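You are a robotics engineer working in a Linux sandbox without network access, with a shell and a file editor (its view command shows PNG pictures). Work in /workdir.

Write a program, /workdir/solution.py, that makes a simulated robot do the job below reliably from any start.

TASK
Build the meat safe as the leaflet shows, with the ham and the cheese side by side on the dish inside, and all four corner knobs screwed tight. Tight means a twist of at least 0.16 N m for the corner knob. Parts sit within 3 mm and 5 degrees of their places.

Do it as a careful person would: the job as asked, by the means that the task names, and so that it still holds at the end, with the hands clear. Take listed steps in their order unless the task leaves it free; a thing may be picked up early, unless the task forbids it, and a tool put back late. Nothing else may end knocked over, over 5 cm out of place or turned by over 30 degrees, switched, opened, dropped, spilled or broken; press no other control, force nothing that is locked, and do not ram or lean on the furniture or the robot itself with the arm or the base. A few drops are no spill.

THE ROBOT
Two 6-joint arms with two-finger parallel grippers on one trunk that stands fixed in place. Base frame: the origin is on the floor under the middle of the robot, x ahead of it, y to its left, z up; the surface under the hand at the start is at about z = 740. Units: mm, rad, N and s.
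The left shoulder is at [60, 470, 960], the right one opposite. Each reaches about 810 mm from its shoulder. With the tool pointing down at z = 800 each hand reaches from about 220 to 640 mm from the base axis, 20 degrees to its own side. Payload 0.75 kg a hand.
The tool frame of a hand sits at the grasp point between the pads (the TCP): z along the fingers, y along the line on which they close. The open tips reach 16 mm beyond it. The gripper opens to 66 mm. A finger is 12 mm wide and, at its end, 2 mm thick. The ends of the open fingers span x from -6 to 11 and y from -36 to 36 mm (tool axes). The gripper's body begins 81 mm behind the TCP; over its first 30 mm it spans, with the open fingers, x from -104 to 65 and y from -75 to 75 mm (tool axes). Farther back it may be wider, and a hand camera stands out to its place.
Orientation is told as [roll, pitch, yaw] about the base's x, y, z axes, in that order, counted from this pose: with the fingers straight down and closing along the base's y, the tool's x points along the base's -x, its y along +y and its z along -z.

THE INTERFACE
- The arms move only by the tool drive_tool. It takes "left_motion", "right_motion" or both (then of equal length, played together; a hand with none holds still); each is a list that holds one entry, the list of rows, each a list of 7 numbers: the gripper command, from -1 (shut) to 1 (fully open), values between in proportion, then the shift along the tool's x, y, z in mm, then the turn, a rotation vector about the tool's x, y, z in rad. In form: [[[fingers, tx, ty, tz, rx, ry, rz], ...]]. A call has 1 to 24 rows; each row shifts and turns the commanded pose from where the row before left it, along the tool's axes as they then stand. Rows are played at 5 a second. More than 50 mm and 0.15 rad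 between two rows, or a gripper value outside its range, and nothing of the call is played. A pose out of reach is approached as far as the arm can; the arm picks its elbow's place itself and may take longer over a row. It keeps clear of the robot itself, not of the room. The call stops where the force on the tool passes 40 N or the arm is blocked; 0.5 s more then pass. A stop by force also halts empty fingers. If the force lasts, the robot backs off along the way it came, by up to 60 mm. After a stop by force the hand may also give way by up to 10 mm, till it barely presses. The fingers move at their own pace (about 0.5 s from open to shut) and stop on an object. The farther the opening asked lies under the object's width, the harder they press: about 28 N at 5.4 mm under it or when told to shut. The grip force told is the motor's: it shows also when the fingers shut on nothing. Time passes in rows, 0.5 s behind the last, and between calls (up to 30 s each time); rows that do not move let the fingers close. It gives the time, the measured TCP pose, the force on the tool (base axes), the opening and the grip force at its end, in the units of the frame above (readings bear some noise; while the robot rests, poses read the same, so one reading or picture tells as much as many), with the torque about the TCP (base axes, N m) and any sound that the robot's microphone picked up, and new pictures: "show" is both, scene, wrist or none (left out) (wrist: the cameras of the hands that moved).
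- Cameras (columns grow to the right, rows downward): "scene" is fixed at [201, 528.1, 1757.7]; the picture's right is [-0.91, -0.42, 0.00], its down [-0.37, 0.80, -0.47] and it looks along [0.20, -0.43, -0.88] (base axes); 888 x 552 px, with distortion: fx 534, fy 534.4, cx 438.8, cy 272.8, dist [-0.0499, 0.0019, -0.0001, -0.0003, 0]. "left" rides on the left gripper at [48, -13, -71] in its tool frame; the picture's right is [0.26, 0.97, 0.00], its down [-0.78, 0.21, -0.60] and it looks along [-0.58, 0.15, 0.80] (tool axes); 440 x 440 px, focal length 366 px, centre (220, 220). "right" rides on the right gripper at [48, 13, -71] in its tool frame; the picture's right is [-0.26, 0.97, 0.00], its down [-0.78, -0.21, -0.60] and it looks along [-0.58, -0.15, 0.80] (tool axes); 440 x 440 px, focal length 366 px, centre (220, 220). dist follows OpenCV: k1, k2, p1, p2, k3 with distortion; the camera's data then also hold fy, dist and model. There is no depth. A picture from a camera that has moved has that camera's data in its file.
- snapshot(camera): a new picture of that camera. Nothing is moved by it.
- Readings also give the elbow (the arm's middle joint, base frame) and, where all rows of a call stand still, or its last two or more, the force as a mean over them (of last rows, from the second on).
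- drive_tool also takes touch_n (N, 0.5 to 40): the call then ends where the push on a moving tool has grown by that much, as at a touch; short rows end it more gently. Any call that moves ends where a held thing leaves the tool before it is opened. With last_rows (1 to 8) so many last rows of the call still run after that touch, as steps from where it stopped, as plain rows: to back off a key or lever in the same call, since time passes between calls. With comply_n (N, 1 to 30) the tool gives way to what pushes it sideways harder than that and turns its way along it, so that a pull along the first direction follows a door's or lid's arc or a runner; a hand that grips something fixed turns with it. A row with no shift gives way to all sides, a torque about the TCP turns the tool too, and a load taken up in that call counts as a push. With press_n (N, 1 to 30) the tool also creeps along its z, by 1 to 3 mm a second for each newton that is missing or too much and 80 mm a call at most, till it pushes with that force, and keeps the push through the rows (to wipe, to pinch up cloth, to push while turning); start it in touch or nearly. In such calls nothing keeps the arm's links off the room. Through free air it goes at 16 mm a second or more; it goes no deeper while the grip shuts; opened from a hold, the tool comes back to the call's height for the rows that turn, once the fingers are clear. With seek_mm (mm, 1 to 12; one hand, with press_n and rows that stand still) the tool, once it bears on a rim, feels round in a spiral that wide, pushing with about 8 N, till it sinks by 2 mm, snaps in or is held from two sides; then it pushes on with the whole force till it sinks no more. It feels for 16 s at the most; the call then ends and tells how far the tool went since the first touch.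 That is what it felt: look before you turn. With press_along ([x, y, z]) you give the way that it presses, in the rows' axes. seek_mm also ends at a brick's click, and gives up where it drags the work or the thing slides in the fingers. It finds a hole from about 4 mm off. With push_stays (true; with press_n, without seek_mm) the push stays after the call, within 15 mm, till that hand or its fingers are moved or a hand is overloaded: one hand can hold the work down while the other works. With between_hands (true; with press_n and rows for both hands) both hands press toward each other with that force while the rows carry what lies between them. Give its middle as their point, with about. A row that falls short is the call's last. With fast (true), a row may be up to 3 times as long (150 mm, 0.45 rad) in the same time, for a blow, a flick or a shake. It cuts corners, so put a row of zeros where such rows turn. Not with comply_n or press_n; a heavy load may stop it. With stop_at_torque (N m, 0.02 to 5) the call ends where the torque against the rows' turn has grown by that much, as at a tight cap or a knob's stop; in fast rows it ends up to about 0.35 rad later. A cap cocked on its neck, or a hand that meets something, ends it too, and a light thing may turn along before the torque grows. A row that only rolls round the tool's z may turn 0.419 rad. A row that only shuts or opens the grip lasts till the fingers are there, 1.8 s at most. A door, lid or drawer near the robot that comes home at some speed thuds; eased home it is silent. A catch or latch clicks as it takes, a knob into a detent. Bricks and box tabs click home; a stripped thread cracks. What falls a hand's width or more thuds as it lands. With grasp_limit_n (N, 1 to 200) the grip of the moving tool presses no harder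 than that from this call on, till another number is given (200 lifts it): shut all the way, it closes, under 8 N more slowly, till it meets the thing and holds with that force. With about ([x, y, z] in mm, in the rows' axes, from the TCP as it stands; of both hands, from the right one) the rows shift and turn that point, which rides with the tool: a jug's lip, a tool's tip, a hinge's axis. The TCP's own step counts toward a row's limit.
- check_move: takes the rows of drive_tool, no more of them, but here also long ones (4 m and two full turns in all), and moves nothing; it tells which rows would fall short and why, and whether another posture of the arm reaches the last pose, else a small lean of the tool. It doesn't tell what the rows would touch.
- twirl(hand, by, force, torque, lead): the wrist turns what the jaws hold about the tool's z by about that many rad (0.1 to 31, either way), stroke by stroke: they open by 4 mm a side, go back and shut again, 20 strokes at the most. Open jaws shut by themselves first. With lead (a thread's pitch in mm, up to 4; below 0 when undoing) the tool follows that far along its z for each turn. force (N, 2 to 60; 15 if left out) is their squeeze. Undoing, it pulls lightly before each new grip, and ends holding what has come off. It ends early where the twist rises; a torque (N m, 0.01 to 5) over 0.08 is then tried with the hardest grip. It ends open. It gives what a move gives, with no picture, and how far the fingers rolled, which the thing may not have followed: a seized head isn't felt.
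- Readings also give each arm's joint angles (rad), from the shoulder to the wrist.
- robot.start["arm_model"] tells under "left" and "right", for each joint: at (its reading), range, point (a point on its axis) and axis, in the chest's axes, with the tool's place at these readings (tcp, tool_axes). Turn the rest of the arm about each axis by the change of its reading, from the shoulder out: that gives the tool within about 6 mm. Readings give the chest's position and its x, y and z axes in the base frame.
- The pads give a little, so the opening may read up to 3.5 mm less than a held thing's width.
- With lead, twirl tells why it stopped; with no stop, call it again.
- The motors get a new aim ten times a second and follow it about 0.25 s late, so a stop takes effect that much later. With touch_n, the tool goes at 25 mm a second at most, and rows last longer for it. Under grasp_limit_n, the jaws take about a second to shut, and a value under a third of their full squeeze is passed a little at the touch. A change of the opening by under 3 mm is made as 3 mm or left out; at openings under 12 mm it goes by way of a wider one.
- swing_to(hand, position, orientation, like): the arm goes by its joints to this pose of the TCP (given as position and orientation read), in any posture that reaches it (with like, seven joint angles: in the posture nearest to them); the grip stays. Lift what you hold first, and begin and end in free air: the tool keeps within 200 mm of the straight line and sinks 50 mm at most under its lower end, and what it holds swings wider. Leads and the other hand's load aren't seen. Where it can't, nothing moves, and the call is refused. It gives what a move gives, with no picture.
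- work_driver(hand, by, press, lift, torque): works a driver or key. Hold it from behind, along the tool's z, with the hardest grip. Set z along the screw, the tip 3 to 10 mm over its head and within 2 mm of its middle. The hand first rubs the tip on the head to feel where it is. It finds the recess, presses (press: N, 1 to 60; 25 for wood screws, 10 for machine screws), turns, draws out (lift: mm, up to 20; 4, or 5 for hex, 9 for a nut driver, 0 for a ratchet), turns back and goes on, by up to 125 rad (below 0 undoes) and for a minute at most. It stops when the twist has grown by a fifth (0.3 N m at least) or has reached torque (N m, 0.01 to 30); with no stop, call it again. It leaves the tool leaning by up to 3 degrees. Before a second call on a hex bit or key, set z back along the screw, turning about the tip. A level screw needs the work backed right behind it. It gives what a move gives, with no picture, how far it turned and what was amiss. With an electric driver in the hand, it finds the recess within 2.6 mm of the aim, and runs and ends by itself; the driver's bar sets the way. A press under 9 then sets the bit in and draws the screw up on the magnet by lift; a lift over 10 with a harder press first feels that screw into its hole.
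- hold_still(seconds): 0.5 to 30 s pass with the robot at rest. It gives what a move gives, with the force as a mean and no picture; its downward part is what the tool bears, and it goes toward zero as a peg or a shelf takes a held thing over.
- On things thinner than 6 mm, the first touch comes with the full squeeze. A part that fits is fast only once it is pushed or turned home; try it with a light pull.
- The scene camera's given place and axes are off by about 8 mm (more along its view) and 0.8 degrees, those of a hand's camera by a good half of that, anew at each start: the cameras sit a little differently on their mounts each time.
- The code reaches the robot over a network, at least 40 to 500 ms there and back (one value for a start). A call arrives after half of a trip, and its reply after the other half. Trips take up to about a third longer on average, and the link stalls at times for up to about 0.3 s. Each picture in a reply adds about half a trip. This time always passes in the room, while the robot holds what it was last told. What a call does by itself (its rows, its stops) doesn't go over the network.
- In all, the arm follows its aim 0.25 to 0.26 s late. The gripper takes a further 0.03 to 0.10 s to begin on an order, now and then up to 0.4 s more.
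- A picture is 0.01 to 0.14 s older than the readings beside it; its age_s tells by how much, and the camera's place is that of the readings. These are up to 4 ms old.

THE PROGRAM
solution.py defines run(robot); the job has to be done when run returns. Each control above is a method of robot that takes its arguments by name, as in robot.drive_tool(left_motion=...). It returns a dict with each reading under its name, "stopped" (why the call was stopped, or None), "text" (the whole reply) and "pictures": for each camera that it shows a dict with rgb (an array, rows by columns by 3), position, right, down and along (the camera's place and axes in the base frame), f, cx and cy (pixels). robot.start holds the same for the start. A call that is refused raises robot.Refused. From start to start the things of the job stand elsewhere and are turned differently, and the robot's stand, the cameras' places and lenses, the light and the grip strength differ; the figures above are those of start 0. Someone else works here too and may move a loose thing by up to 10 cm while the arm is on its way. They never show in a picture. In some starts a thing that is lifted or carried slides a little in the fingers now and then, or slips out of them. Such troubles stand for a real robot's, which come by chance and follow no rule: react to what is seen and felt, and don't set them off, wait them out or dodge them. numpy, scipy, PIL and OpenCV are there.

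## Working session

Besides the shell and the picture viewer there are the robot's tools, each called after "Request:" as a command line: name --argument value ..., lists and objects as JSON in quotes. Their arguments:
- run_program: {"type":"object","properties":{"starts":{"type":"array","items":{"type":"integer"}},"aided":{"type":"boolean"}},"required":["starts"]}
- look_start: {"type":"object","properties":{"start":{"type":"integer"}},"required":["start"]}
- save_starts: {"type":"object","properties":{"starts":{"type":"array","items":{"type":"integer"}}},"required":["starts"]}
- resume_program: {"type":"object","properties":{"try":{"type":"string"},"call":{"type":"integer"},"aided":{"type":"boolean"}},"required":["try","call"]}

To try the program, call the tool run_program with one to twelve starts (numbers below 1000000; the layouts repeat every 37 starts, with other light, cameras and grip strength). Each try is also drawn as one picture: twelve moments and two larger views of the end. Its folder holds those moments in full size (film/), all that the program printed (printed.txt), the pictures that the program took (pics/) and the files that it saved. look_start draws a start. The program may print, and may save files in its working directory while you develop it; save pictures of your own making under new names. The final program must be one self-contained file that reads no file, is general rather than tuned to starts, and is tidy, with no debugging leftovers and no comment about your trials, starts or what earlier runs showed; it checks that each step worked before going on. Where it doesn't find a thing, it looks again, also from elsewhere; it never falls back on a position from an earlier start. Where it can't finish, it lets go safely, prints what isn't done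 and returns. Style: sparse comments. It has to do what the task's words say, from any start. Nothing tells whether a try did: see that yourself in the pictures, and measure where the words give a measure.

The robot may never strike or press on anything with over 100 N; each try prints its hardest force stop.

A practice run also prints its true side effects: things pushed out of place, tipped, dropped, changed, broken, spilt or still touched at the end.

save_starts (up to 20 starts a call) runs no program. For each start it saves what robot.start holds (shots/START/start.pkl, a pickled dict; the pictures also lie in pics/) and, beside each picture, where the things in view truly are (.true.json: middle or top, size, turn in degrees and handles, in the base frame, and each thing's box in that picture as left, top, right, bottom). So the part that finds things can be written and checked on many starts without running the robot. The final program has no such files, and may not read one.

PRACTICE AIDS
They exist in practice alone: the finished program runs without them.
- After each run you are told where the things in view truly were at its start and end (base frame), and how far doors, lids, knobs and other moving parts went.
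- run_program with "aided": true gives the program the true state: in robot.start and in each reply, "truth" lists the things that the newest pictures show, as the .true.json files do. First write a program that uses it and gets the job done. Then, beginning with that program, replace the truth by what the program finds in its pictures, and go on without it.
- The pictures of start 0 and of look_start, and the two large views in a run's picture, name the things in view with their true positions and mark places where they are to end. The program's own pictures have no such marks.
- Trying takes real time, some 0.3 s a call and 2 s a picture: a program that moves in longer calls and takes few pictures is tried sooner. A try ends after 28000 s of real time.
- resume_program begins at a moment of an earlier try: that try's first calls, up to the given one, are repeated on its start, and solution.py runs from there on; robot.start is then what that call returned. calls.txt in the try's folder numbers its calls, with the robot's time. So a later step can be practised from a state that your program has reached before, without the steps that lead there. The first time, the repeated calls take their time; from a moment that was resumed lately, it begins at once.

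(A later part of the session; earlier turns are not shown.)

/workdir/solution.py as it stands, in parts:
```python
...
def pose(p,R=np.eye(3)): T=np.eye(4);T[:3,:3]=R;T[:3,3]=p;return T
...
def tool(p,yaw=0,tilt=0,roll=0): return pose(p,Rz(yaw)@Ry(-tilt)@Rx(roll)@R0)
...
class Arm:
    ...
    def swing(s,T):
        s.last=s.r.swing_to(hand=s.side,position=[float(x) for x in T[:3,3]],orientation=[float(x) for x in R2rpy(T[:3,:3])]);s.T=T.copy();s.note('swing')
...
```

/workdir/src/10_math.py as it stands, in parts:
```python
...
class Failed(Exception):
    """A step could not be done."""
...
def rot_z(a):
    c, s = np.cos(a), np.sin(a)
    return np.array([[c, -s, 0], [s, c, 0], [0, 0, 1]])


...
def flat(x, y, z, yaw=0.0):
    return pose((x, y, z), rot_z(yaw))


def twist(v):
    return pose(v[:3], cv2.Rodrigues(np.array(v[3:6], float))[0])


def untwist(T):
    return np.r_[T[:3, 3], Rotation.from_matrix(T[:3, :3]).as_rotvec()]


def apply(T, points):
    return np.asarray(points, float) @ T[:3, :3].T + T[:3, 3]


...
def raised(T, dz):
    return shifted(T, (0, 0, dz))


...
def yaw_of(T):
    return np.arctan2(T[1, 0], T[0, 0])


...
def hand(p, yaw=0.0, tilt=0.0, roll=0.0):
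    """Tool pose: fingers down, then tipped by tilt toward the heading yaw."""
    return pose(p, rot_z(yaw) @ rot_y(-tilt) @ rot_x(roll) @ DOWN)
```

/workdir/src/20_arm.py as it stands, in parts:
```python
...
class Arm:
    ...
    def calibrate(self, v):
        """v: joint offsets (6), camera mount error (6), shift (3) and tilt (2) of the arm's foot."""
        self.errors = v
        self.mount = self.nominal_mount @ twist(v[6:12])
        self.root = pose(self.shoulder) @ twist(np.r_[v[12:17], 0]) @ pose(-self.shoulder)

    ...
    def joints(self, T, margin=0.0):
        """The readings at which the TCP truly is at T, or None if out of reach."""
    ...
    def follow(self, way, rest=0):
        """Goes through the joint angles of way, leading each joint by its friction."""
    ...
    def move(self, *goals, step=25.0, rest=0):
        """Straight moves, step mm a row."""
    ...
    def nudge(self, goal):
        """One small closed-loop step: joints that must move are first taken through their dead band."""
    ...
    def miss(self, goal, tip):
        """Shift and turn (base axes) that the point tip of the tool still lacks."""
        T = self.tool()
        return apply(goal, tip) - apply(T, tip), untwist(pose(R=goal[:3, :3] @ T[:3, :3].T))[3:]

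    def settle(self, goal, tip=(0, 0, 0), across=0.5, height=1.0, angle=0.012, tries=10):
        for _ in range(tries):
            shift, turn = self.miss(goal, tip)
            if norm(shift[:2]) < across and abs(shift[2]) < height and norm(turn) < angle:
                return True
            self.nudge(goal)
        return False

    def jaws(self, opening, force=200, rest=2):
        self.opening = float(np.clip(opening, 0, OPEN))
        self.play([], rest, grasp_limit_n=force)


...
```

```bash
cd /workdir; cat > src/30_vision.py <<'E'


# ---------------------------------------------------------------- seeing

BRIGHT = np.array([0.45, 0.45, 0.1])
UP = np.array([0.0, 0.0, 1.0])
FINGER = np.array([(x, y, z) for z, half, thick in ((17, 7, 4), (-30, 18, 22), (-62, 26, 34))
                   for x in (-half, half) for y in (-1, thick)], float)
PALM = np.array(list(itertools.product((-45, 45), (-75, 75), (-62, -150))), float)


class Shape:
    """Sample points on a part's edges, and boxes for what it hides.

    An edge point has a place, a direction, the normals of its two faces and a flag for when both faces show:
    1 the first is the brighter, 0 either may be, -1 no edge is seen. tint is the colour that the part has more of
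    than its surroundings; pure parts are seen by that colour alone.
    """

    def __init__(self, tint, pure=False, top=None):
        self.tint, self.pure = np.array(tint, float), pure
        self.top = self.tint if top is None else top
        self.edges = np.zeros((0, 13))
        self.boxes = []
        self.drums = []

    def line(self, a, b, first, second, crease, step=4.0, trim=1.0):
        a, b = np.array(a, float), np.array(b, float)
        length = norm(b - a)
        count = max(1, round((length - 2 * trim) / step))
        t = trim + (np.arange(count) + 0.5) / count * (length - 2 * trim)
        d = (b - a) / length
        rows = np.hstack([a + t[:, None] * d, np.tile(np.r_[d, first, second, crease], (count, 1))])
        self.edges = np.vstack([self.edges, rows])

    def rim(self, outline, z, facing=1, crease=1, step=4.0, trim=1.0):
        """outline runs anticlockwise round solid material, clockwise round a hole."""
        for a, b in zip(outline, np.roll(outline, -1, 0)):
            out = np.array([b[1] - a[1], a[0] - b[0], 0]) / norm(b - a)
            self.line((*a, z), (*b, z), facing * UP, out, crease, step, trim)

    def uprights(self, outline, low, high, crease=0, step=6.0):
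        for before, a, after in zip(np.roll(outline, 1, 0), outline, np.roll(outline, -1, 0)):
            faces = [np.array([d[1], -d[0], 0]) / norm(d) for d in (a - before, after - a)]
            self.line((*a, low), (*a, high), *faces, crease, step)

    def box(self, low, high):
        self.boxes.append((np.array(low, float), np.array(high, float)))

    def drum(self, radius, low, high, x=0.0, y=0.0):
        """An upright cylinder, whose outline depends on where it is seen from."""
        self.drums.append((x, y, radius, low, high))

    def seen_from(self, eye):
        rows = [self.edges]
        for x, y, radius, low, high in self.drums:
            away = eye[:2] - (x, y)
            if norm(away) > 1.5 * radius:
                for side in (-1, 1):
                    a = np.arctan2(away[1], away[0]) + side * np.arccos(radius / norm(away))
                    out = np.array([np.cos(a), np.sin(a), 0])
                    front = side * np.array([out[1], -out[0], 0])
                    for z in np.linspace(low, high, max(3, int((high - low) / 2))):
                        rows.append([np.r_[(x, y, z) + radius * out, UP, front, out - 0.3 * front, -1]])
        return np.vstack(rows)


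def rectangle(half_x, half_y, x=0.0, y=0.0):
    return np.array([(1, -1), (1, 1), (-1, 1), (-1, -1)]) * (half_x, half_y) + (x, y)


def circle(radius, count=16, x=0.0, y=0.0):
    a = np.arange(count) * 2 * np.pi / count
    return np.c_[np.cos(a), np.sin(a)] * radius / np.cos(np.pi / count) + (x, y)


class Thing:
    def __init__(self, name, shape, T=None):
        self.name, self.shape, self.T = name, shape, T
        self.grip = None


class View:
    """A hand camera's picture with the camera's calibrated pose."""

    def __init__(self, picture, arm):
        self.rgb, self.arm, self.q = picture["rgb"], arm, arm.q.copy()
        self.f, self.centre = picture["f"], np.array([picture["cx"], picture["cy"]]) - 0.5
        self.size = np.array(self.rgb.shape[1::-1])
        self.image = cv2.GaussianBlur(self.rgb.astype(np.float32), (0, 0), 0.7)
        self.T = arm.tool() @ arm.mount
        self.free = free_pixels(self, [(a.tool(), a.width) for a in arm.rig.arms])

    def project(self, points, T=None):
        local = apply(inv(self.T if T is None else T), points)
        return local[..., :2] / np.maximum(local[..., 2:], 1) * self.f + self.centre, local

    def shows(self, uv):
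        inside = np.all((uv > 3) & (uv < self.size - 4), axis=-1)
        at = np.clip(uv + 0.5, 0, self.size - 1).astype(int)
        return inside & self.free[at[..., 1], at[..., 0]]

    def on_plane(self, uv, z):
        rays = np.c_[(np.atleast_2d(uv) - self.centre) / self.f, np.ones(len(np.atleast_2d(uv)))] @ self.T[:3, :3].T
        return self.T[:3, 3] + rays * (z - self.T[2, 3]) / np.minimum(rays[:, 2:], -1e-3)


def free_pixels(view, hands):
    """The pixels that no gripper covers."""
    mask = np.ones(view.size[::-1], np.uint8)
    for T, width in hands:
        parts = [(FINGER + (0, width / 2, 0)) * (1, side, 1) for side in (-1, 1)]
        if norm(T[:3, 3] - view.T[:3, 3]) > 110:
            parts.append(PALM)
        for part in parts:
            uv, local = view.project(apply(T, part))
            if local[:, 2].max() > 5:
                hull = cv2.convexHull(np.clip(uv, -2e4, 2e4).astype(np.int32))
                cv2.fillConvexPoly(mask, hull, 0)
    return mask > 0


def hidden(points, eye, things):
    out = np.zeros(len(points), bool)
    for thing in things:
        if thing.T is None or not thing.shape.boxes:
            continue
        back = inv(thing.T)
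        start = apply(back, points)
        ray = apply(back, eye) - start
        ray[np.abs(ray) < 1e-9] = 1e-9
        for low, high in thing.shape.boxes:
            a, b = (low + 0.35 - start) / ray, (high - 0.35 - start) / ray
            enter, leave = np.minimum(a, b).max(1), np.maximum(a, b).min(1)
            out |= (enter < leave) & (leave > 0) & (enter < 1)
    return out


def outline(view, thing, T, camera, things=()):
    """The edge points of thing at T that face the camera: places on it, pixels, normals and expected colour steps."""
    eye = apply(inv(T), camera[:3, 3])
    E = thing.shape.seen_from(eye)
    sight = eye - E[:, :3]
    sight /= norm(sight, axis=1)[:, None]
    a, b = (sight * E[:, 6:9]).sum(1), (sight * E[:, 9:12]).sum(1)
    crease = (a > 0) & (b > 0)
    keep = (np.maximum(a, b) > 0.04) & ~(crease & (E[:, 12] < 0))
    keep[keep] = ~hidden(apply(T, E[keep, :3]), camera[:3, 3], things)
    E, a, crease = E[keep], a[keep], crease[keep]
    uv = view.project(apply(T, E[:, :3]), camera)[0]
    along = view.project(apply(T, E[:, :3] + 0.1 * E[:, 3:6]), camera)[0] - uv
    normal = along[:, ::-1] * (1, -1) / (norm(along, axis=1)[:, None] + 1e-12)
    face, edge = np.where(a[:, None] > 0, E[:, 6:9], E[:, 9:12]), np.where(a[:, None] > 0, E[:, 9:12], E[:, 6:9])
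    into = (edge * face).sum(1)[:, None] * face - edge
    inward = view.project(apply(T, E[:, :3] + 0.1 * into), camera)[0] - uv
    normal *= np.where((inward * normal).sum(1) < 0, -1, 1)[:, None]
    want = np.where(face[:, 2:] > 0.9, thing.shape.top, thing.shape.tint)
    want = np.where(crease[:, None], E[:, 12:] * BRIGHT, want)
    return E[:, :3], uv, normal, want


def find_edges(view, uv, normal, want, pure, reach):
    """Looks along each normal for the likeliest edge; gives its offset in pixels and its contrast."""
    t = np.arange(-reach - 1.5, reach + 1.6, 0.5)
    profile = 0
    for k in (-1.2, 0, 1.2):
        grid = ((uv + k * normal[:, ::-1] * (1, -1))[:, None] + t[:, None] * normal[:, None]).astype(np.float32)
        profile = profile + cv2.remap(view.image, grid, None, cv2.INTER_LINEAR, borderMode=cv2.BORDER_REPLICATE) / 3
    step = profile[:, 4:] - profile[:, :-4]
    level = (profile[:, 4:] + profile[:, :-4]) / 2 + 20
    t = t[2:-2]
    agree = (step / level * want[:, None]).sum(2)
    size = norm(step, axis=2)
    contrast = size / level.mean(2) / 1.73
    if pure:
        size = contrast = np.where(np.abs(want.sum(1, keepdims=True)) < 0.5, agree, contrast)
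    peak = np.zeros(size.shape, bool)
    peak[:, 1:-1] = (size[:, 1:-1] >= size[:, :-2]) & (size[:, 1:-1] > size[:, 2:])
    contrast = np.clip(contrast, 0, 0.3) * peak * np.where(agree < -0.01, 0.15, 1)
    j = np.clip((contrast * np.exp(-(t / reach) ** 2)).argmax(1), 1, len(t) - 2)
    i = np.arange(len(uv))
    a, b, c = size[i, j - 1], size[i, j], size[i, j + 1]
    return t[j] + 0.5 * np.clip(0.5 * (a - c) / np.minimum(a - 2 * b + c, -1e-9), -1, 1), contrast[i, j]


class Freedom:
    """Lets things move together: sigma is how far, along and about the axes of frame."""

    def __init__(self, things, sigma, frame=None):
        self.things = list(things)
        self.frame = (self.things[0].T if frame is None else frame).copy()
        self.sigma = np.maximum(np.array(sigma, float), [1e-3] * 3 + [1e-6] * 3)
        self.x = np.zeros(6)
        self.spread = self.sigma

    def motion(self):
        return self.frame @ twist(self.x) @ inv(self.frame)


def resting(things, shift, turn, frame=None, height=0.3):
    return Freedom(things, (shift, shift, height, 0, 0, turn), frame)


STEADY = (0.3, 0.3, 0.3, 1e-3, 1e-3, 1e-3)
FINE = (4, 3, 2.5, 2)
WIDE = (10, 7, 5, 3.5, 2.5, 2)


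def fit(views, freedoms, world, reaches=FINE, camera=STEADY):
    """Moves the freed things till their edges lie on those in the views; gives each one's share of edges found."""
    things = list(dict.fromkeys(t for f in freedoms for t in f.things))
    world = list(dict.fromkeys(list(world) + things))
    first = {t: t.T.copy() for t in things}
    eyes = [Freedom([], camera, v.T) for v in views]
    blocks = list(freedoms) + eyes
    prior = np.concatenate([b.sigma for b in blocks]) ** -2

    def place():
        for t in things:
            t.T = first[t]
            for f in reversed(freedoms):
                if t in f.things:
                    t.T = f.motion() @ t.T

    for reach in reaches:
        matches, shown = [], dict.fromkeys(things, 0)
        for view, eye in zip(views, eyes):
            for t in things:
                points, uv, normal, want = outline(view, t, t.T, eye.frame @ twist(eye.x), world)
                ok = view.shows(uv + reach * normal) & view.shows(uv - reach * normal)
                if not ok.any():
                    continue
                points, uv, normal = points[ok], uv[ok], normal[ok]
                offset, contrast = find_edges(view, uv, normal, want[ok], t.shape.pure, reach)
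                shown[t] += len(points)
                ok = contrast > 0.035
                matches.append((view, eye, t, points[ok], normal[ok], (uv + offset[:, None] * normal)[ok],
                                np.minimum(contrast[ok] / 0.15, 1)))
        for _ in range(4):
            x = np.concatenate([b.x for b in blocks])
            H, g, found = np.diag(prior), prior * x, dict.fromkeys(things, 0)
            for view, eye, t, points, normal, target, trust in matches:
                C = eye.frame @ twist(eye.x)
                X = apply(t.T, points)
                uv, local = view.project(X, C)
                r = ((uv - target) * normal).sum(1)
                slope = np.c_[normal, -(normal * local[:, :2]).sum(1) / local[:, 2]] * view.f / local[:, 2:] @ C[:3, :3].T
                J = np.zeros((len(r), len(x)))
                for k, b in enumerate(blocks):
                    if b is eye or t in b.things:
                        F = b.frame @ twist(b.x)
                        part = np.c_[slope @ b.frame[:3, :3], np.cross(X - F[:3, 3], slope) @ b.frame[:3, :3]]
                        J[:, 6 * k:6 * k + 6] = -part if b is eye else part
                w = trust / (1 + (r / (0.25 * reach)) ** 2) / (0.35 * reach) ** 2
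                H += J.T @ (J * w[:, None])
                g += J.T @ (w * r)
                found[t] += (np.abs(r) < 1.1).sum()
            x = x - np.linalg.solve(H, g)
            for k, b in enumerate(blocks):
                b.x = x[6 * k:6 * k + 6]
            place()
    covariance = inv(H)
    for k, b in enumerate(blocks):
        b.covariance = covariance[6 * k:6 * k + 6, 6 * k:6 * k + 6]
        b.spread = np.sqrt(np.diag(b.covariance))
    for t in things:
        t.found, t.shown = found[t], shown[t]
    return [found[t] / max(shown[t], 12) for t in things]


def scan(views, things, frame, half, yaws, step, world=(), keep=3):
    """Tries the things, as one body, on a level grid round frame; gives the motions that suit the views best."""
    xs, ys = (np.arange(-int(h / step), int(h / step) + 1) * step for h in np.broadcast_to(half, 2))
    grid = np.array([(x, y, 0) for x in xs for y in ys], float)
    scores = np.zeros((len(yaws), len(grid)))
    turns = [pose(frame[:3, 3]) @ pose(R=rot_z(a)) @ pose(-frame[:3, 3]) for a in yaws]
    for view in views:
        blur = np.clip(0.55 * step * view.f / norm(frame[:3, 3] - view.T[:3, 3]), 1.0, 7.0)
        soft = cv2.GaussianBlur(np.log(view.image + 20), (0, 0), blur) * blur * 2.5 / 8
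        slopes = np.stack([cv2.Sobel(soft, -1, 1, 0), cv2.Sobel(soft, -1, 0, 1)], 2).reshape(*soft.shape[:2], 6)
        usable = cv2.erode(view.free.astype(np.uint8), np.ones((3, 3)), iterations=int(blur), borderValue=0)
        slopes *= usable[..., None]
        shifts = (grid @ view.T[:3, :3]).astype(np.float32)
        for thing, (k, turn) in itertools.product(things, enumerate(turns)):
            T = turn @ thing.T
            points, _, normal, want = outline(view, thing, T, view.T, world if len(yaws) == 1 else ())
            pick = np.nonzero(want.any(1))[0]
            pick = pick[::max(1, len(pick) * len(things) // 110)]
            if not len(pick):
                continue
            local = view.project(apply(T, points[pick]))[1].astype(np.float32)[None] + shifts[:, None]
            uv = local[..., :2] / np.maximum(local[..., 2:], 1) * np.float32(view.f) + view.centre.astype(np.float32)
            weights = (normal[pick, :, None] * want[pick, None, :]).reshape(-1, 6).astype(np.float32)
            value = 0
            for channels in (slice(0, 3), slice(3, 6)):
                seen = cv2.remap(np.ascontiguousarray(slopes[..., channels]), uv, None, cv2.INTER_LINEAR)
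                value = value + np.einsum("gpc,pc->gp", seen, weights[:, channels])
            scores[k] += np.clip(value / 0.3, -0.7, 1).sum(1)
    best = []
    for _ in range(keep):
        k, j = np.unravel_index(scores.argmax(), scores.shape)
        best.append(pose(grid[j]) @ turns[k])
        near = np.abs(np.arange(len(yaws)) - k) <= 2
        scores[np.ix_(near, norm(grid - grid[j], axis=1) < 3.1 * step)] = -np.inf
    return best
E
cat > src/40_parts.py <<'E'


# ---------------------------------------------------------------- the parts

WOOD = (0.0, 1.5, -1.5)
GREEN = (-1.6, 1.6, 0.0)
BASE_TOP = 28.6
CORNERS = np.array([(97.0, 72.0), (-97.0, 72.0), (-97.0, -72.0), (97.0, -72.0)])


def base_shape():
    """Origin: middle of the top face, x along its length."""
    s = Shape(WOOD, top=BRIGHT)
    s.rim(rectangle(115, 90), 0, step=6, trim=8)
    for x, y in CORNERS:
        s.rim(rectangle(8.25, 8.25, x, y)[::-1], 0, step=3, trim=1.5)
    s.box((-115, -90, -BASE_TOP), (115, 90, 0))
    return s
E
cat > src/50_calib.py <<'E'


# ---------------------------------------------------------------- self-calibration

ERROR_SIZE = np.array([0.015, 0.01, 0.01, 0.06, 0.015, 0.08, 4, 4, 4, 0.006, 0.006, 0.006, 3, 3, 1.5, 0.006, 0.006])


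def sighting(view, base, world):
    """The base's pose as the camera sees it, and the weights that this measurement deserves."""
    seen = Thing("base", base.shape, base.T.copy())
    free = Freedom([seen], (20, 20, 20, 0.1, 0.1, 0.1))
    share = fit([view], [free], [t for t in world if t is not base], WIDE, camera=(0,) * 6)[0]
    if share < 0.55 or seen.found < 70:
        return None
    floor = np.diag(np.array([0.15, 0.15, 0.15, 7e-4, 7e-4, 5e-4]) ** 2)
    return view.arm, view.q, inv(view.T) @ seen.T, np.linalg.cholesky(inv(free.covariance + floor)).T


def solve_calibration(arms, base, sightings):
    """Finds the errors of both arms and the base's place that best explain all sightings."""
    def residuals(v):
        for k, arm in enumerate(arms):
            arm.calibrate(v[17 * k:17 * k + 17] * ERROR_SIZE)
        base.T = flat(v[-3], v[-2], TABLE + BASE_TOP, v[-1] / 100)
        out = [weights @ untwist(inv(base.T) @ arm.tool(q) @ arm.mount @ seen) for arm, q, seen, weights in sightings]
        out = np.array(out)
        size = norm(out, axis=1, keepdims=True)
        return np.r_[(out / (1 + (size / 5) ** 2) ** 0.25).ravel(), v[:-3]]

    start = np.r_[np.concatenate([arm.errors / ERROR_SIZE for arm in arms]), base.T[:2, 3], 100 * yaw_of(base.T)]
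    result = least_squares(residuals, start, max_nfev=25)
    return norm(residuals(result.x)[:6 * len(sightings)].reshape(-1, 6), axis=1)


def aimed(arm, target, distance, yaw, tilt, roll=0.0, row=-0.2):
    """A tool pose whose camera sees target from distance, row above or below the picture's middle."""
    T = hand((0, 0, 0), yaw, tilt, roll)
    C = T @ arm.mount
    return pose(target - C[:3, 3] - C[:3, :3] @ (0, row, 1) * distance / np.hypot(1, row), T[:3, :3])


def calibration_poses(arm, base, count, floor):
    """Views of the base from postures as unlike each other as the arm can take."""
    rng = np.random.default_rng(1)
    options = []
    for _ in range(3000):
        T = aimed(arm, base.T[:3, 3], rng.uniform(290, 400), rng.uniform(-2.6, 2.6), rng.uniform(-0.7, 0.55),
                  rng.uniform(-0.4, 0.4))
        q = arm.joints(T, 0.2)
        if q is not None and (T @ arm.mount)[2, 2] < -0.62 and T[0, 3] > 200 and floor(T):
            options.append(q)
    if len(options) < count:
        raise Failed(f"the {arm.side} arm cannot look at the base")
    options = np.array(options)
    spread = options * (1.5, 0.7, 0.7, 1.2, 1.5, 0.7)
    chosen = [int(norm(spread - spread.mean(0), axis=1).argmin())]
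    while len(chosen) < count:
        chosen.append(int(norm(spread[:, None] - spread[chosen], axis=2).min(1).argmax()))
    return sorted(options[chosen], key=lambda q: q[5])
E
cat > src/dev.py <<'E'


# ---------------------------------------------------------------- dev
import pickle, time, os
np.set_printoptions(suppress=True, precision=2, linewidth=170)
VIEWS = []
TRUTH = {}
CALLS = [0]
_call = Rig.call
def call(self, control, **a):
    r = _call(self, control, **a)
    CALLS[0] += 1
    self.last = r
    if control == 'snapshot' and r.get('truth'):
        self.truth = r['truth']
    return r
Rig.call = call
_look = Rig.look
def look(self, arm, tag=''):
    v = _look(self, arm)
    VIEWS.append(dict(rgb=v.rgb, T=v.T, side=arm.side, q=arm.q.copy(), tag=tag or getattr(self, 'tag', ''), call=CALLS[0], truth=self.last.get('truth'),
                      hands=[(a.tool(), a.width) for a in self.arms], mount=arm.mount, errors=arm.errors.copy(),
                      things=[(t.name, None if t.T is None else t.T.copy()) for t in getattr(self, 'world', [])]))
    v.index = len(VIEWS) - 1
    return v
Rig.look = look
def dump():
    pickle.dump(VIEWS, open('views.pkl', 'wb'))
def true(robot, name):
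    return [t for t in robot.start['truth'] if name in t['name']]
E
cat > exp1.py <<'E'

def run(robot):
    rig = Rig(robot); L, R = rig.arms
    try:
        b = true(robot, 'base')[0]
        base = Thing('base', base_shape(), flat(b['centre'][0], b['centre'][1], TABLE + BASE_TOP, rad(b['yaw'])))
        park = {L: hand((300, 400, 1040)), R: hand((300, -400, 1040))}
        for a in rig.arms: a.swing(a.joints(park[a]))
        S = []
        for a in rig.arms:
            t0 = time.time()
            floor = lambda T: T[2, 3] > (975 if T[1, 3] > base.T[1, 3] + 20 else 900)
            for k, q in enumerate(calibration_poses(a, base, 9, floor)):
                a.follow([a.q + (q - a.q) * t for t in np.linspace(0, 1, 2 + int(abs(q - a.q).max() / 0.14))[1:]], 1)
                v = rig.look(a, 'cal')
                c = Thing('b', base.shape, base.T.copy())
                c.T = scan([v], [c], c.T, 50, rad(np.arange(-9, 10, 3)), 5)[0] @ c.T
                s = sighting(v, c, [])
                if s: S.append(s)
                print(a.side, q, s is not None, solve_calibration(rig.arms, base, S)[-9:])
            print(np.degrees(a.errors[:6]), a.errors[6:9], a.errors[12:15], a.sag * 1000, a.band * 1000, base.T[:3, 3], np.degrees(yaw_of(base.T)), time.time() - t0)
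            a.follow([a.q + (a.joints(park[a]) - a.q) * t for t in np.linspace(0, 1, 20)[1:]])
        P = true(robot, 'post'); pc = np.mean([p['centre'] for p in P], 0)
        def see(a, target, d, yaw, tilt, tag, roll=0):
            T = aimed(a, np.array(target, float), d, yaw, tilt, roll)
            q = a.joints(T)
            if q is None: print('no', tag); return
            a.follow([a.q + (q - a.q) * t for t in np.linspace(0, 1, 2 + int(abs(q - a.q).max() / 0.1))[1:]], 1)
            rig.look(a, tag)
        for yaw in (-1.5, -0.7, 0, 0.8, 1.5): see(L, pc + (0, 0, 50), 230, yaw, -0.1, 'posts')
        pn = np.mean([p['centre'] for p in true(robot, 'panel')], 0)
        for yaw in (1.5, 0.7, 0, -0.9): see(L, pn + (0, 0, 30), 290, yaw, -0.1, 'panels')
        for n, d in (('frame', 300), ('knob', 170), ('lid', 240), ('cheese', 200), ('ham', 200)):
            for yaw, tilt in ((0, 0), (0.9, 0.15), (-0.8, -0.1)): see(R, true(robot, n)[0]['centre'], d, yaw, tilt, n)
        R.follow([R.q + (R.joints(park[R]) - R.q) * t for t in np.linspace(0, 1, 20)[1:]])
        L.move(hand((350, 300, 1020)))
        L.move(hand((400, 50, 1020)))
        for yaw, tilt in ((0, 0), (-0.9, 0.15), (-0.5, 0.2)): see(L, true(robot, 'dish')[0]['centre'], 220, yaw, tilt, 'dish')
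        L.move(hand((base.T[0, 3] - 40, base.T[1, 3], 860)))
        for w in (45, 26, 6, 0):
            L.jaws(w); rig.look(L, 'fingers')
        L.jaws(66)
        p = P[0]; G = hand((p['centre'][0], p['centre'][1], 872), rad(p['yaw'] + 90))
        L.move(hand((base.T[0, 3] - 40, base.T[1, 3], 960)), raised(G, 80)); L.jaws(44)
        L.move(raised(G, 10), step=15); rig.look(L, 'pre')
        for k in range(8):
            L.nudge(G); print('nudge', *L.miss(G, (0, 0, 0)), (L.cmd - L.q) * 1000)
        rig.look(L, 'pre')
        L.jaws(0); print(L.width); rig.look(L, 'held')
        for dz in (3, 6, 10, 15, 20):
            L.nudge(raised(G, dz)); print('lift', *L.miss(raised(G, dz), (0, 0, 0)), (L.cmd - L.q) * 1000)
        L.move(raised(G, 60), step=10); rig.look(L, 'held')
        H = hand((base.T[0, 3] - 30, base.T[1, 3] + 10, 950), rad(p['yaw'] + 90))
        L.move(H, step=15); L.settle(H); rig.look(L, 'held')
        for yaw, tilt, d, z in ((1.57, 0.3, 230, 850), (1.0, 0.6, 170, 830), (1.57, 0.7, 150, 830)): see(R, (H[0, 3], H[1, 3], z), d, yaw, tilt, 'obs')
    finally:
        dump()
E
cat src/[1-5]*.py src/dev.py exp1.py > solution.py
```

```text
(no output)
```

Request:
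run_program --starts '[0,6]' --aided true

```text
start 0: the program ran to its end; ended at 236 s after 139 calls; force stops 0; side effects: safe post0 is still touched; picture: runs/006_start0/film.png
truly, at the start (base frame, mm): safe base middle [375.0, 69.0, 754.0], turned -88.0 degrees; larder dish middle [608.0, 68.0, 749.0], turned -82.0 degrees; piece of ham middle [635.0, -78.0, 759.0], turned -5.0 degrees; small cheese middle [608.0, -222.0, 758.0], turned -171.0 degrees; corner post middle [359.0, 231.0, 829.0], turned -90.0 degrees; corner post middle [419.0, 231.0, 829.0], turned -180.0 degrees; corner post middle [479.0, 231.0, 829.0], turned -90.0 degrees; corner post middle [539.0, 231.0, 829.0], turned 0.0 degrees; long mesh panel middle [435.0, 438.0, 810.0], turned 2.0 degrees; short mesh panel middle [437.0, 390.0, 810.0], turned 2.0 degrees; long mesh panel middle [439.0, 342.0, 810.0], turned 2.0 degrees; short mesh panel middle [441.0, 294.0, 810.0], turned 2.0 degrees; top frame middle [383.0, -214.0, 746.0], turned -98.0 degrees; mesh lid middle [621.0, -412.0, 759.0], turned 39.0 degrees; corner knob middle [346.0, -374.0, 750.0], turned 147.0 degrees; corner knob middle [277.0, -401.0, 750.0], turned -40.0 degrees
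truly, at the end (base frame, mm): safe base middle [375.0, 69.0, 754.0], turned -88.0 degrees; larder dish middle [608.0, 68.0, 749.0], turned -82.0 degrees; piece of ham middle [635.0, -78.0, 759.0], turned -5.0 degrees; small cheese middle [608.0, -222.0, 758.0], turned -171.0 degrees; corner post middle [350.0, 90.0, 896.0], turned -90.0 degrees; corner post middle [419.0, 231.0, 829.0], turned -180.0 degrees; corner post middle [479.0, 231.0, 829.0], turned -90.0 degrees; corner post middle [539.0, 231.0, 829.0], turned 0.0 degrees; long mesh panel middle [435.0, 438.0, 810.0], turned 2.0 degrees; short mesh panel middle [437.0, 390.0, 810.0], turned 2.0 degrees; long mesh panel middle [439.0, 342.0, 810.0], turned 2.0 degrees; short mesh panel middle [441.0, 294.0, 810.0], turned 2.0 degrees; top frame middle [383.0, -214.0, 746.0], turned -98.0 degrees; mesh lid middle [621.0, -412.0, 759.0], turned 39.0 degrees; corner knob middle [346.0, -374.0, 750.0], turned 147.0 degrees; corner knob middle [277.0, -401.0, 750.0], turned -40.0 degrees
-0.07  2.05  0.43  0.55  2.85] True [2.19 1.44 1.14 1.   1.   1.5  1.63 2.78 1.34]
[-0.    0.19  0.4  -1.45 -0.94 -1.77] [ 5.93 -2.36 -2.53] [ 0.    0.   -0.17] [  0.96 -14.67  -8.11  -1.76  -2.23   1.72] [4.29 9.47 7.6  4.59 2.42 7.01] [379.38  72.98 768.6 ] -87.89193714960487 48.05254101753235
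right [ 1.03  0.28  1.63 -0.17  0.55 -2.77] True [1.43 1.14 0.99 1.   1.5  1.62 2.8  1.35 0.69]
right [ 1.38  0.78  0.79 -0.72  1.42 -2.14] True [1.13 0.98 1.01 1.5  1.62 2.8  1.36 0.62 0.44]
right [ 0.73  0.7   0.61  0.17  1.73 -1.59] True [0.98 1.01 1.5  1.62 2.81 1.36 2.64 4.37 0.93]
right [ 0.95  0.18  1.59 -0.1   0.98 -1.31] True [1.01 1.5  1.62 2.81 1.36 1.43 5.22 1.53 1.5 ]
right [ 1.33  0.72  0.65 -0.48  1.83 -0.65] True [1.5  1.62 2.81 1.36 1.39 5.48 1.54 1.64 1.61]
right [1.1  0.48 1.18 0.03 1.32 0.3 ] True [1.62 2.81 1.36 1.54 5.38 1.88 1.29 2.2  1.84]
right [ 1.39  0.72  0.8  -0.33  1.36  2.  ] True [2.8  1.36 2.1  5.23 2.55 1.66 1.78 2.47 2.39]
right [0.65 0.76 0.6  0.63 1.47 2.36] True [1.35 1.6  5.71 3.77 1.52 2.87 1.49 3.06 3.86]
right [0.92 0.31 1.57 0.29 0.59 2.78] True [2.01 5.66 3.78 1.42 2.77 1.49 2.9  4.04 1.14]
[ 0.71  0.39 -0.63 -0.8  -3.13  4.27] [1.17 3.57 2.03] [-0.74  1.2   0.31] [  0.75 -20.31 -10.37  -2.44  -1.74   3.57] [ 5.14 11.54  9.41  4.35  3.55  7.56] [382.11  73.39 768.6 ] -87.59385414152939 64.14185452461243
no cheese
no ham
no ham
no ham
no dish
nudge [-0.03 -1.09  0.6 ] [-0. -0. -0.] [ 7.38 -3.7   3.09  0.12 -9.58  6.82]
nudge [-1.73  0.7  -0.51] [ 0.  0. -0.] [  8.87 -25.3  -12.76   2.63  -8.13   3.71]
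nudge [-0.07  1.77 -0.88] [0. 0. 0.] [  5.84 -26.     1.98   1.78   0.62  -5.68]
nudge [-0.57  0.94 -0.93] [ 0. -0.  0.] [ -3.14 -26.91   7.05  -3.12  -5.34  -0.64]
nudge [ 0.2  -1.38  0.84] [-0.01  0.    0.  ] [ -2.92 -27.26   4.22   2.64  -5.11   1.49]
nudge [-0.43  0.47 -0.3 ] [ 0.  0. -0.] [ -2.97 -25.24 -18.69   2.44  -0.43   1.61]
nudge [-0.98  0.76 -2.4 ] [ 0.  0. -0.] [ -2.64  -6.04 -12.84   2.43  -2.64  -1.84]
nudge [-1.09  1.27 -1.42] [ 0.  0. -0.] [ 3.64 -5.83  2.72  1.4  -4.19 -5.65]
25.2
lift [ 0.99 -1.02  1.87] [-0.01 -0.01 -0.  ] [  4.35 -28.67   1.32  -1.55  -2.35   0.4 ]
lift [ 0.81 -1.31 -0.01] [-0.01 -0.    0.  ] [  4.1  -28.47 -17.6    2.22  -3.97  -7.17]
lift [ 0.78 -0.67  0.11] [-0. -0.  0.] [ -3.32 -29.55 -16.43   4.05  -3.96  -2.27]
lift [ 0.79 -0.18  0.31] [-0.   -0.01  0.  ] [ -3.93 -31.66 -15.42   3.36  -3.41   5.39]
lift [ 0.27  0.24 -2.26] [-0. -0. -0.] [ -4.19 -28.75 -12.92   2.69  -6.12   2.24]

start 6: the program ran to its end; ended at 219 s after 128 calls; force stops 0; side effects: safe post0 is still touched; picture: runs/006_start6/film.png
truly, at the start (base frame, mm): safe base middle [367.0, 94.0, 754.0], turned -87.0 degrees; larder dish middle [578.0, 151.0, 749.0], turned 96.0 degrees; piece of ham middle [579.0, 6.0, 759.0], turned -33.0 degrees; small cheese middle [556.0, -148.0, 758.0], turned -176.0 degrees; corner post middle [441.0, 283.0, 829.0], turned -90.0 degrees; corner post middle [501.0, 283.0, 829.0], turned -180.0 degrees; corner post middle [561.0, 283.0, 829.0], turned -90.0 degrees; corner post middle [621.0, 284.0, 829.0], turned 0.0 degrees; long mesh panel middle [468.0, 521.0, 810.0], turned 21.0 degrees; short mesh panel middle [485.0, 476.0, 810.0], turned 21.0 degrees; long mesh panel middle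 [502.0, 431.0, 810.0], turned 21.0 degrees; short mesh panel middle [519.0, 386.0, 810.0], turned 21.0 degrees; top frame middle [380.0, -164.0, 746.0], turned -87.0 degrees; mesh lid middle [692.0, -301.0, 759.0], turned -4.0 degrees; corner knob middle [377.0, -332.0, 750.0], turned 107.0 degrees; corner knob middle [334.0, -398.0, 750.0], turned 18.0 degrees
truly, at the end (base frame, mm): safe base middle [367.0, 94.0, 754.0], turned -87.0 degrees; larder dish middle [578.0, 151.0, 749.0], turned 96.0 degrees; piece of ham middle [579.0, 6.0, 759.0], turned -33.0 degrees; small cheese middle [556.0, -148.0, 758.0], turned -176.0 degrees; corner post middle [338.0, 105.0, 901.0], turned -90.0 degrees; corner post middle [501.0, 283.0, 829.0], turned -180.0 degrees; corner post middle [561.0, 284.0, 829.0], turned -90.0 degrees; corner post middle [621.0, 284.0, 829.0], turned 0.0 degrees; long mesh panel middle [468.0, 521.0, 810.0], turned 21.0 degrees; short mesh panel middle [485.0, 476.0, 810.0], turned 21.0 degrees; long mesh panel middle [502.0, 431.0, 810.0], turned 21.0 degrees; short mesh panel middle [519.0, 386.0, 810.0], turned 21.0 degrees; top frame middle [380.0, -164.0, 746.0], turned -87.0 degrees; mesh lid middle [692.0, -301.0, 759.0], turned -4.0 degrees; corner knob middle [377.0, -332.0, 750.0], turned 107.0 degrees; corner knob middle [514.0, -284.0, 750.0], turned 125.0 degrees
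.49  2.43  2.76 11.14  1.92  6.76]
[-0.    0.18 -0.36 -4.94 -0.55  4.84] [ 0.88 -5.48  8.82] [ 0.    0.   -1.38] [  1.52 -15.83  -8.43  -0.86  -1.16   0.62] [4.52 9.68 9.11 4.78 3.08 6.29] [381.39 106.62 768.6 ] -85.37154288464961 52.35016584396362
right [ 1.07  0.38  1.47 -0.19  0.61 -2.72] True [ 2.99  1.44  1.48  2.41  2.75 11.15  1.93  6.75  0.74]
right [ 1.29  0.77  0.75 -0.5   1.24 -2.71] True [ 1.43  1.49  2.41  2.75 11.15  1.93  6.75  0.6   0.53]
right [ 0.78  0.7   0.61  0.13  1.67 -1.54] True [ 1.48  2.41  2.75 11.15  1.93  6.75  0.47  0.6   0.29]
right [ 0.99  0.28  1.45 -0.12  1.03 -1.27] True [ 2.4   2.75 11.15  1.94  6.75  0.56  0.67  0.5   0.72]
right [ 1.45  0.79  0.77 -0.77  1.59 -1.18] True [ 2.75 11.16  1.95  6.74  0.71  0.77  1.21  1.19  1.53]
right [1.12 0.61 0.97 0.02 1.41 0.33] True [11.16  1.95  6.74  0.63  1.04  1.14  1.62  1.37  0.95]
right [0.74 0.61 0.96 0.71 1.29 1.54] True [1.94 6.74 1.02 0.89 1.21 1.62 1.94 1.97 1.96]
right [ 1.19  0.78  0.6  -0.15  1.3   2.68] True [6.74 1.16 0.75 1.33 1.52 1.85 2.2  1.87 1.22]
right [0.86 0.5  1.35 0.45 0.72 2.82] True [1.58 0.69 1.43 1.65 1.85 2.12 2.22 1.2  3.3 ]
[-0.98  0.27  0.06  2.33  1.41  1.86] [-1.88 -3.35 -3.75] [2.09 0.52 0.23] [ -0.64 -22.32  -6.92   0.18  -3.43   0.74] [ 3.75 12.32  9.18  4.54  4.24  5.59] [367.46  95.98 768.6 ] -87.23367537247351 60.69976782798767
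no lid
no lid
no cheese
no ham
no ham
no ham
nudge [-0.39  0.02 -0.67] [ 0.  0. -0.] [ 6.08 -5.71  1.54  3.12 -7.54  6.6 ]
nudge [-0.41  0.33 -0.01] [ 0.  0. -0.] [ 6.22 -5.   -0.07  2.46 -3.74 -3.01]
nudge [ 0.9  -0.2   0.91] [-0. -0. -0.] [  6.14  -6.39 -12.89  -3.05  -1.73  -5.29]
nudge [ 0.07 -0.02  0.7 ] [ 0.   -0.    0.01] [  6.17 -27.48 -14.11  -3.35  -3.11   1.32]
nudge [ 0.49 -0.35  0.27] [-0. -0. -0.] [  5.98 -29.21 -12.33  -2.21  -5.26   6.76]
nudge [-0.29  0.05 -0.76] [-0.  0. -0.] [  5.69 -28.95   1.82  -1.62  -8.17  -3.1 ]
nudge [-0.05  0.08 -0.1 ] [ 0.  0. -0.] [ -1.94 -27.08  -1.24   3.05  -3.41  -4.23]
nudge [ 0.38  0.27 -0.02] [0. 0. 0.] [ -2.19 -11.06 -14.67   0.9    3.27  -1.77]
25.2
lift [ 0.82 -0.23  1.98] [-0. -0.  0.] [ -1.76 -29.36 -17.14  -2.87   4.88  -2.03]
lift [ 0.63 -0.23  0.36] [-0.   -0.01  0.  ] [ -1.83 -31.4  -15.25  -3.22  -0.84  -1.99]
lift [ 0.42 -0.38 -0.05] [-0. -0.  0.] [ -1.66 -31.98 -14.14  -2.14  -4.34  -1.56]
lift [ 0.64 -0.77 -0.26] [-0.  0.  0.] [ -1.36 -28.78 -18.24  -1.19   1.21  -1.02]
lift [ 0.06 -0.27 -0.08] [-0. -0.  0.] [ -1.38 -29.76 -16.41   3.37  -2.34  10.38]
```

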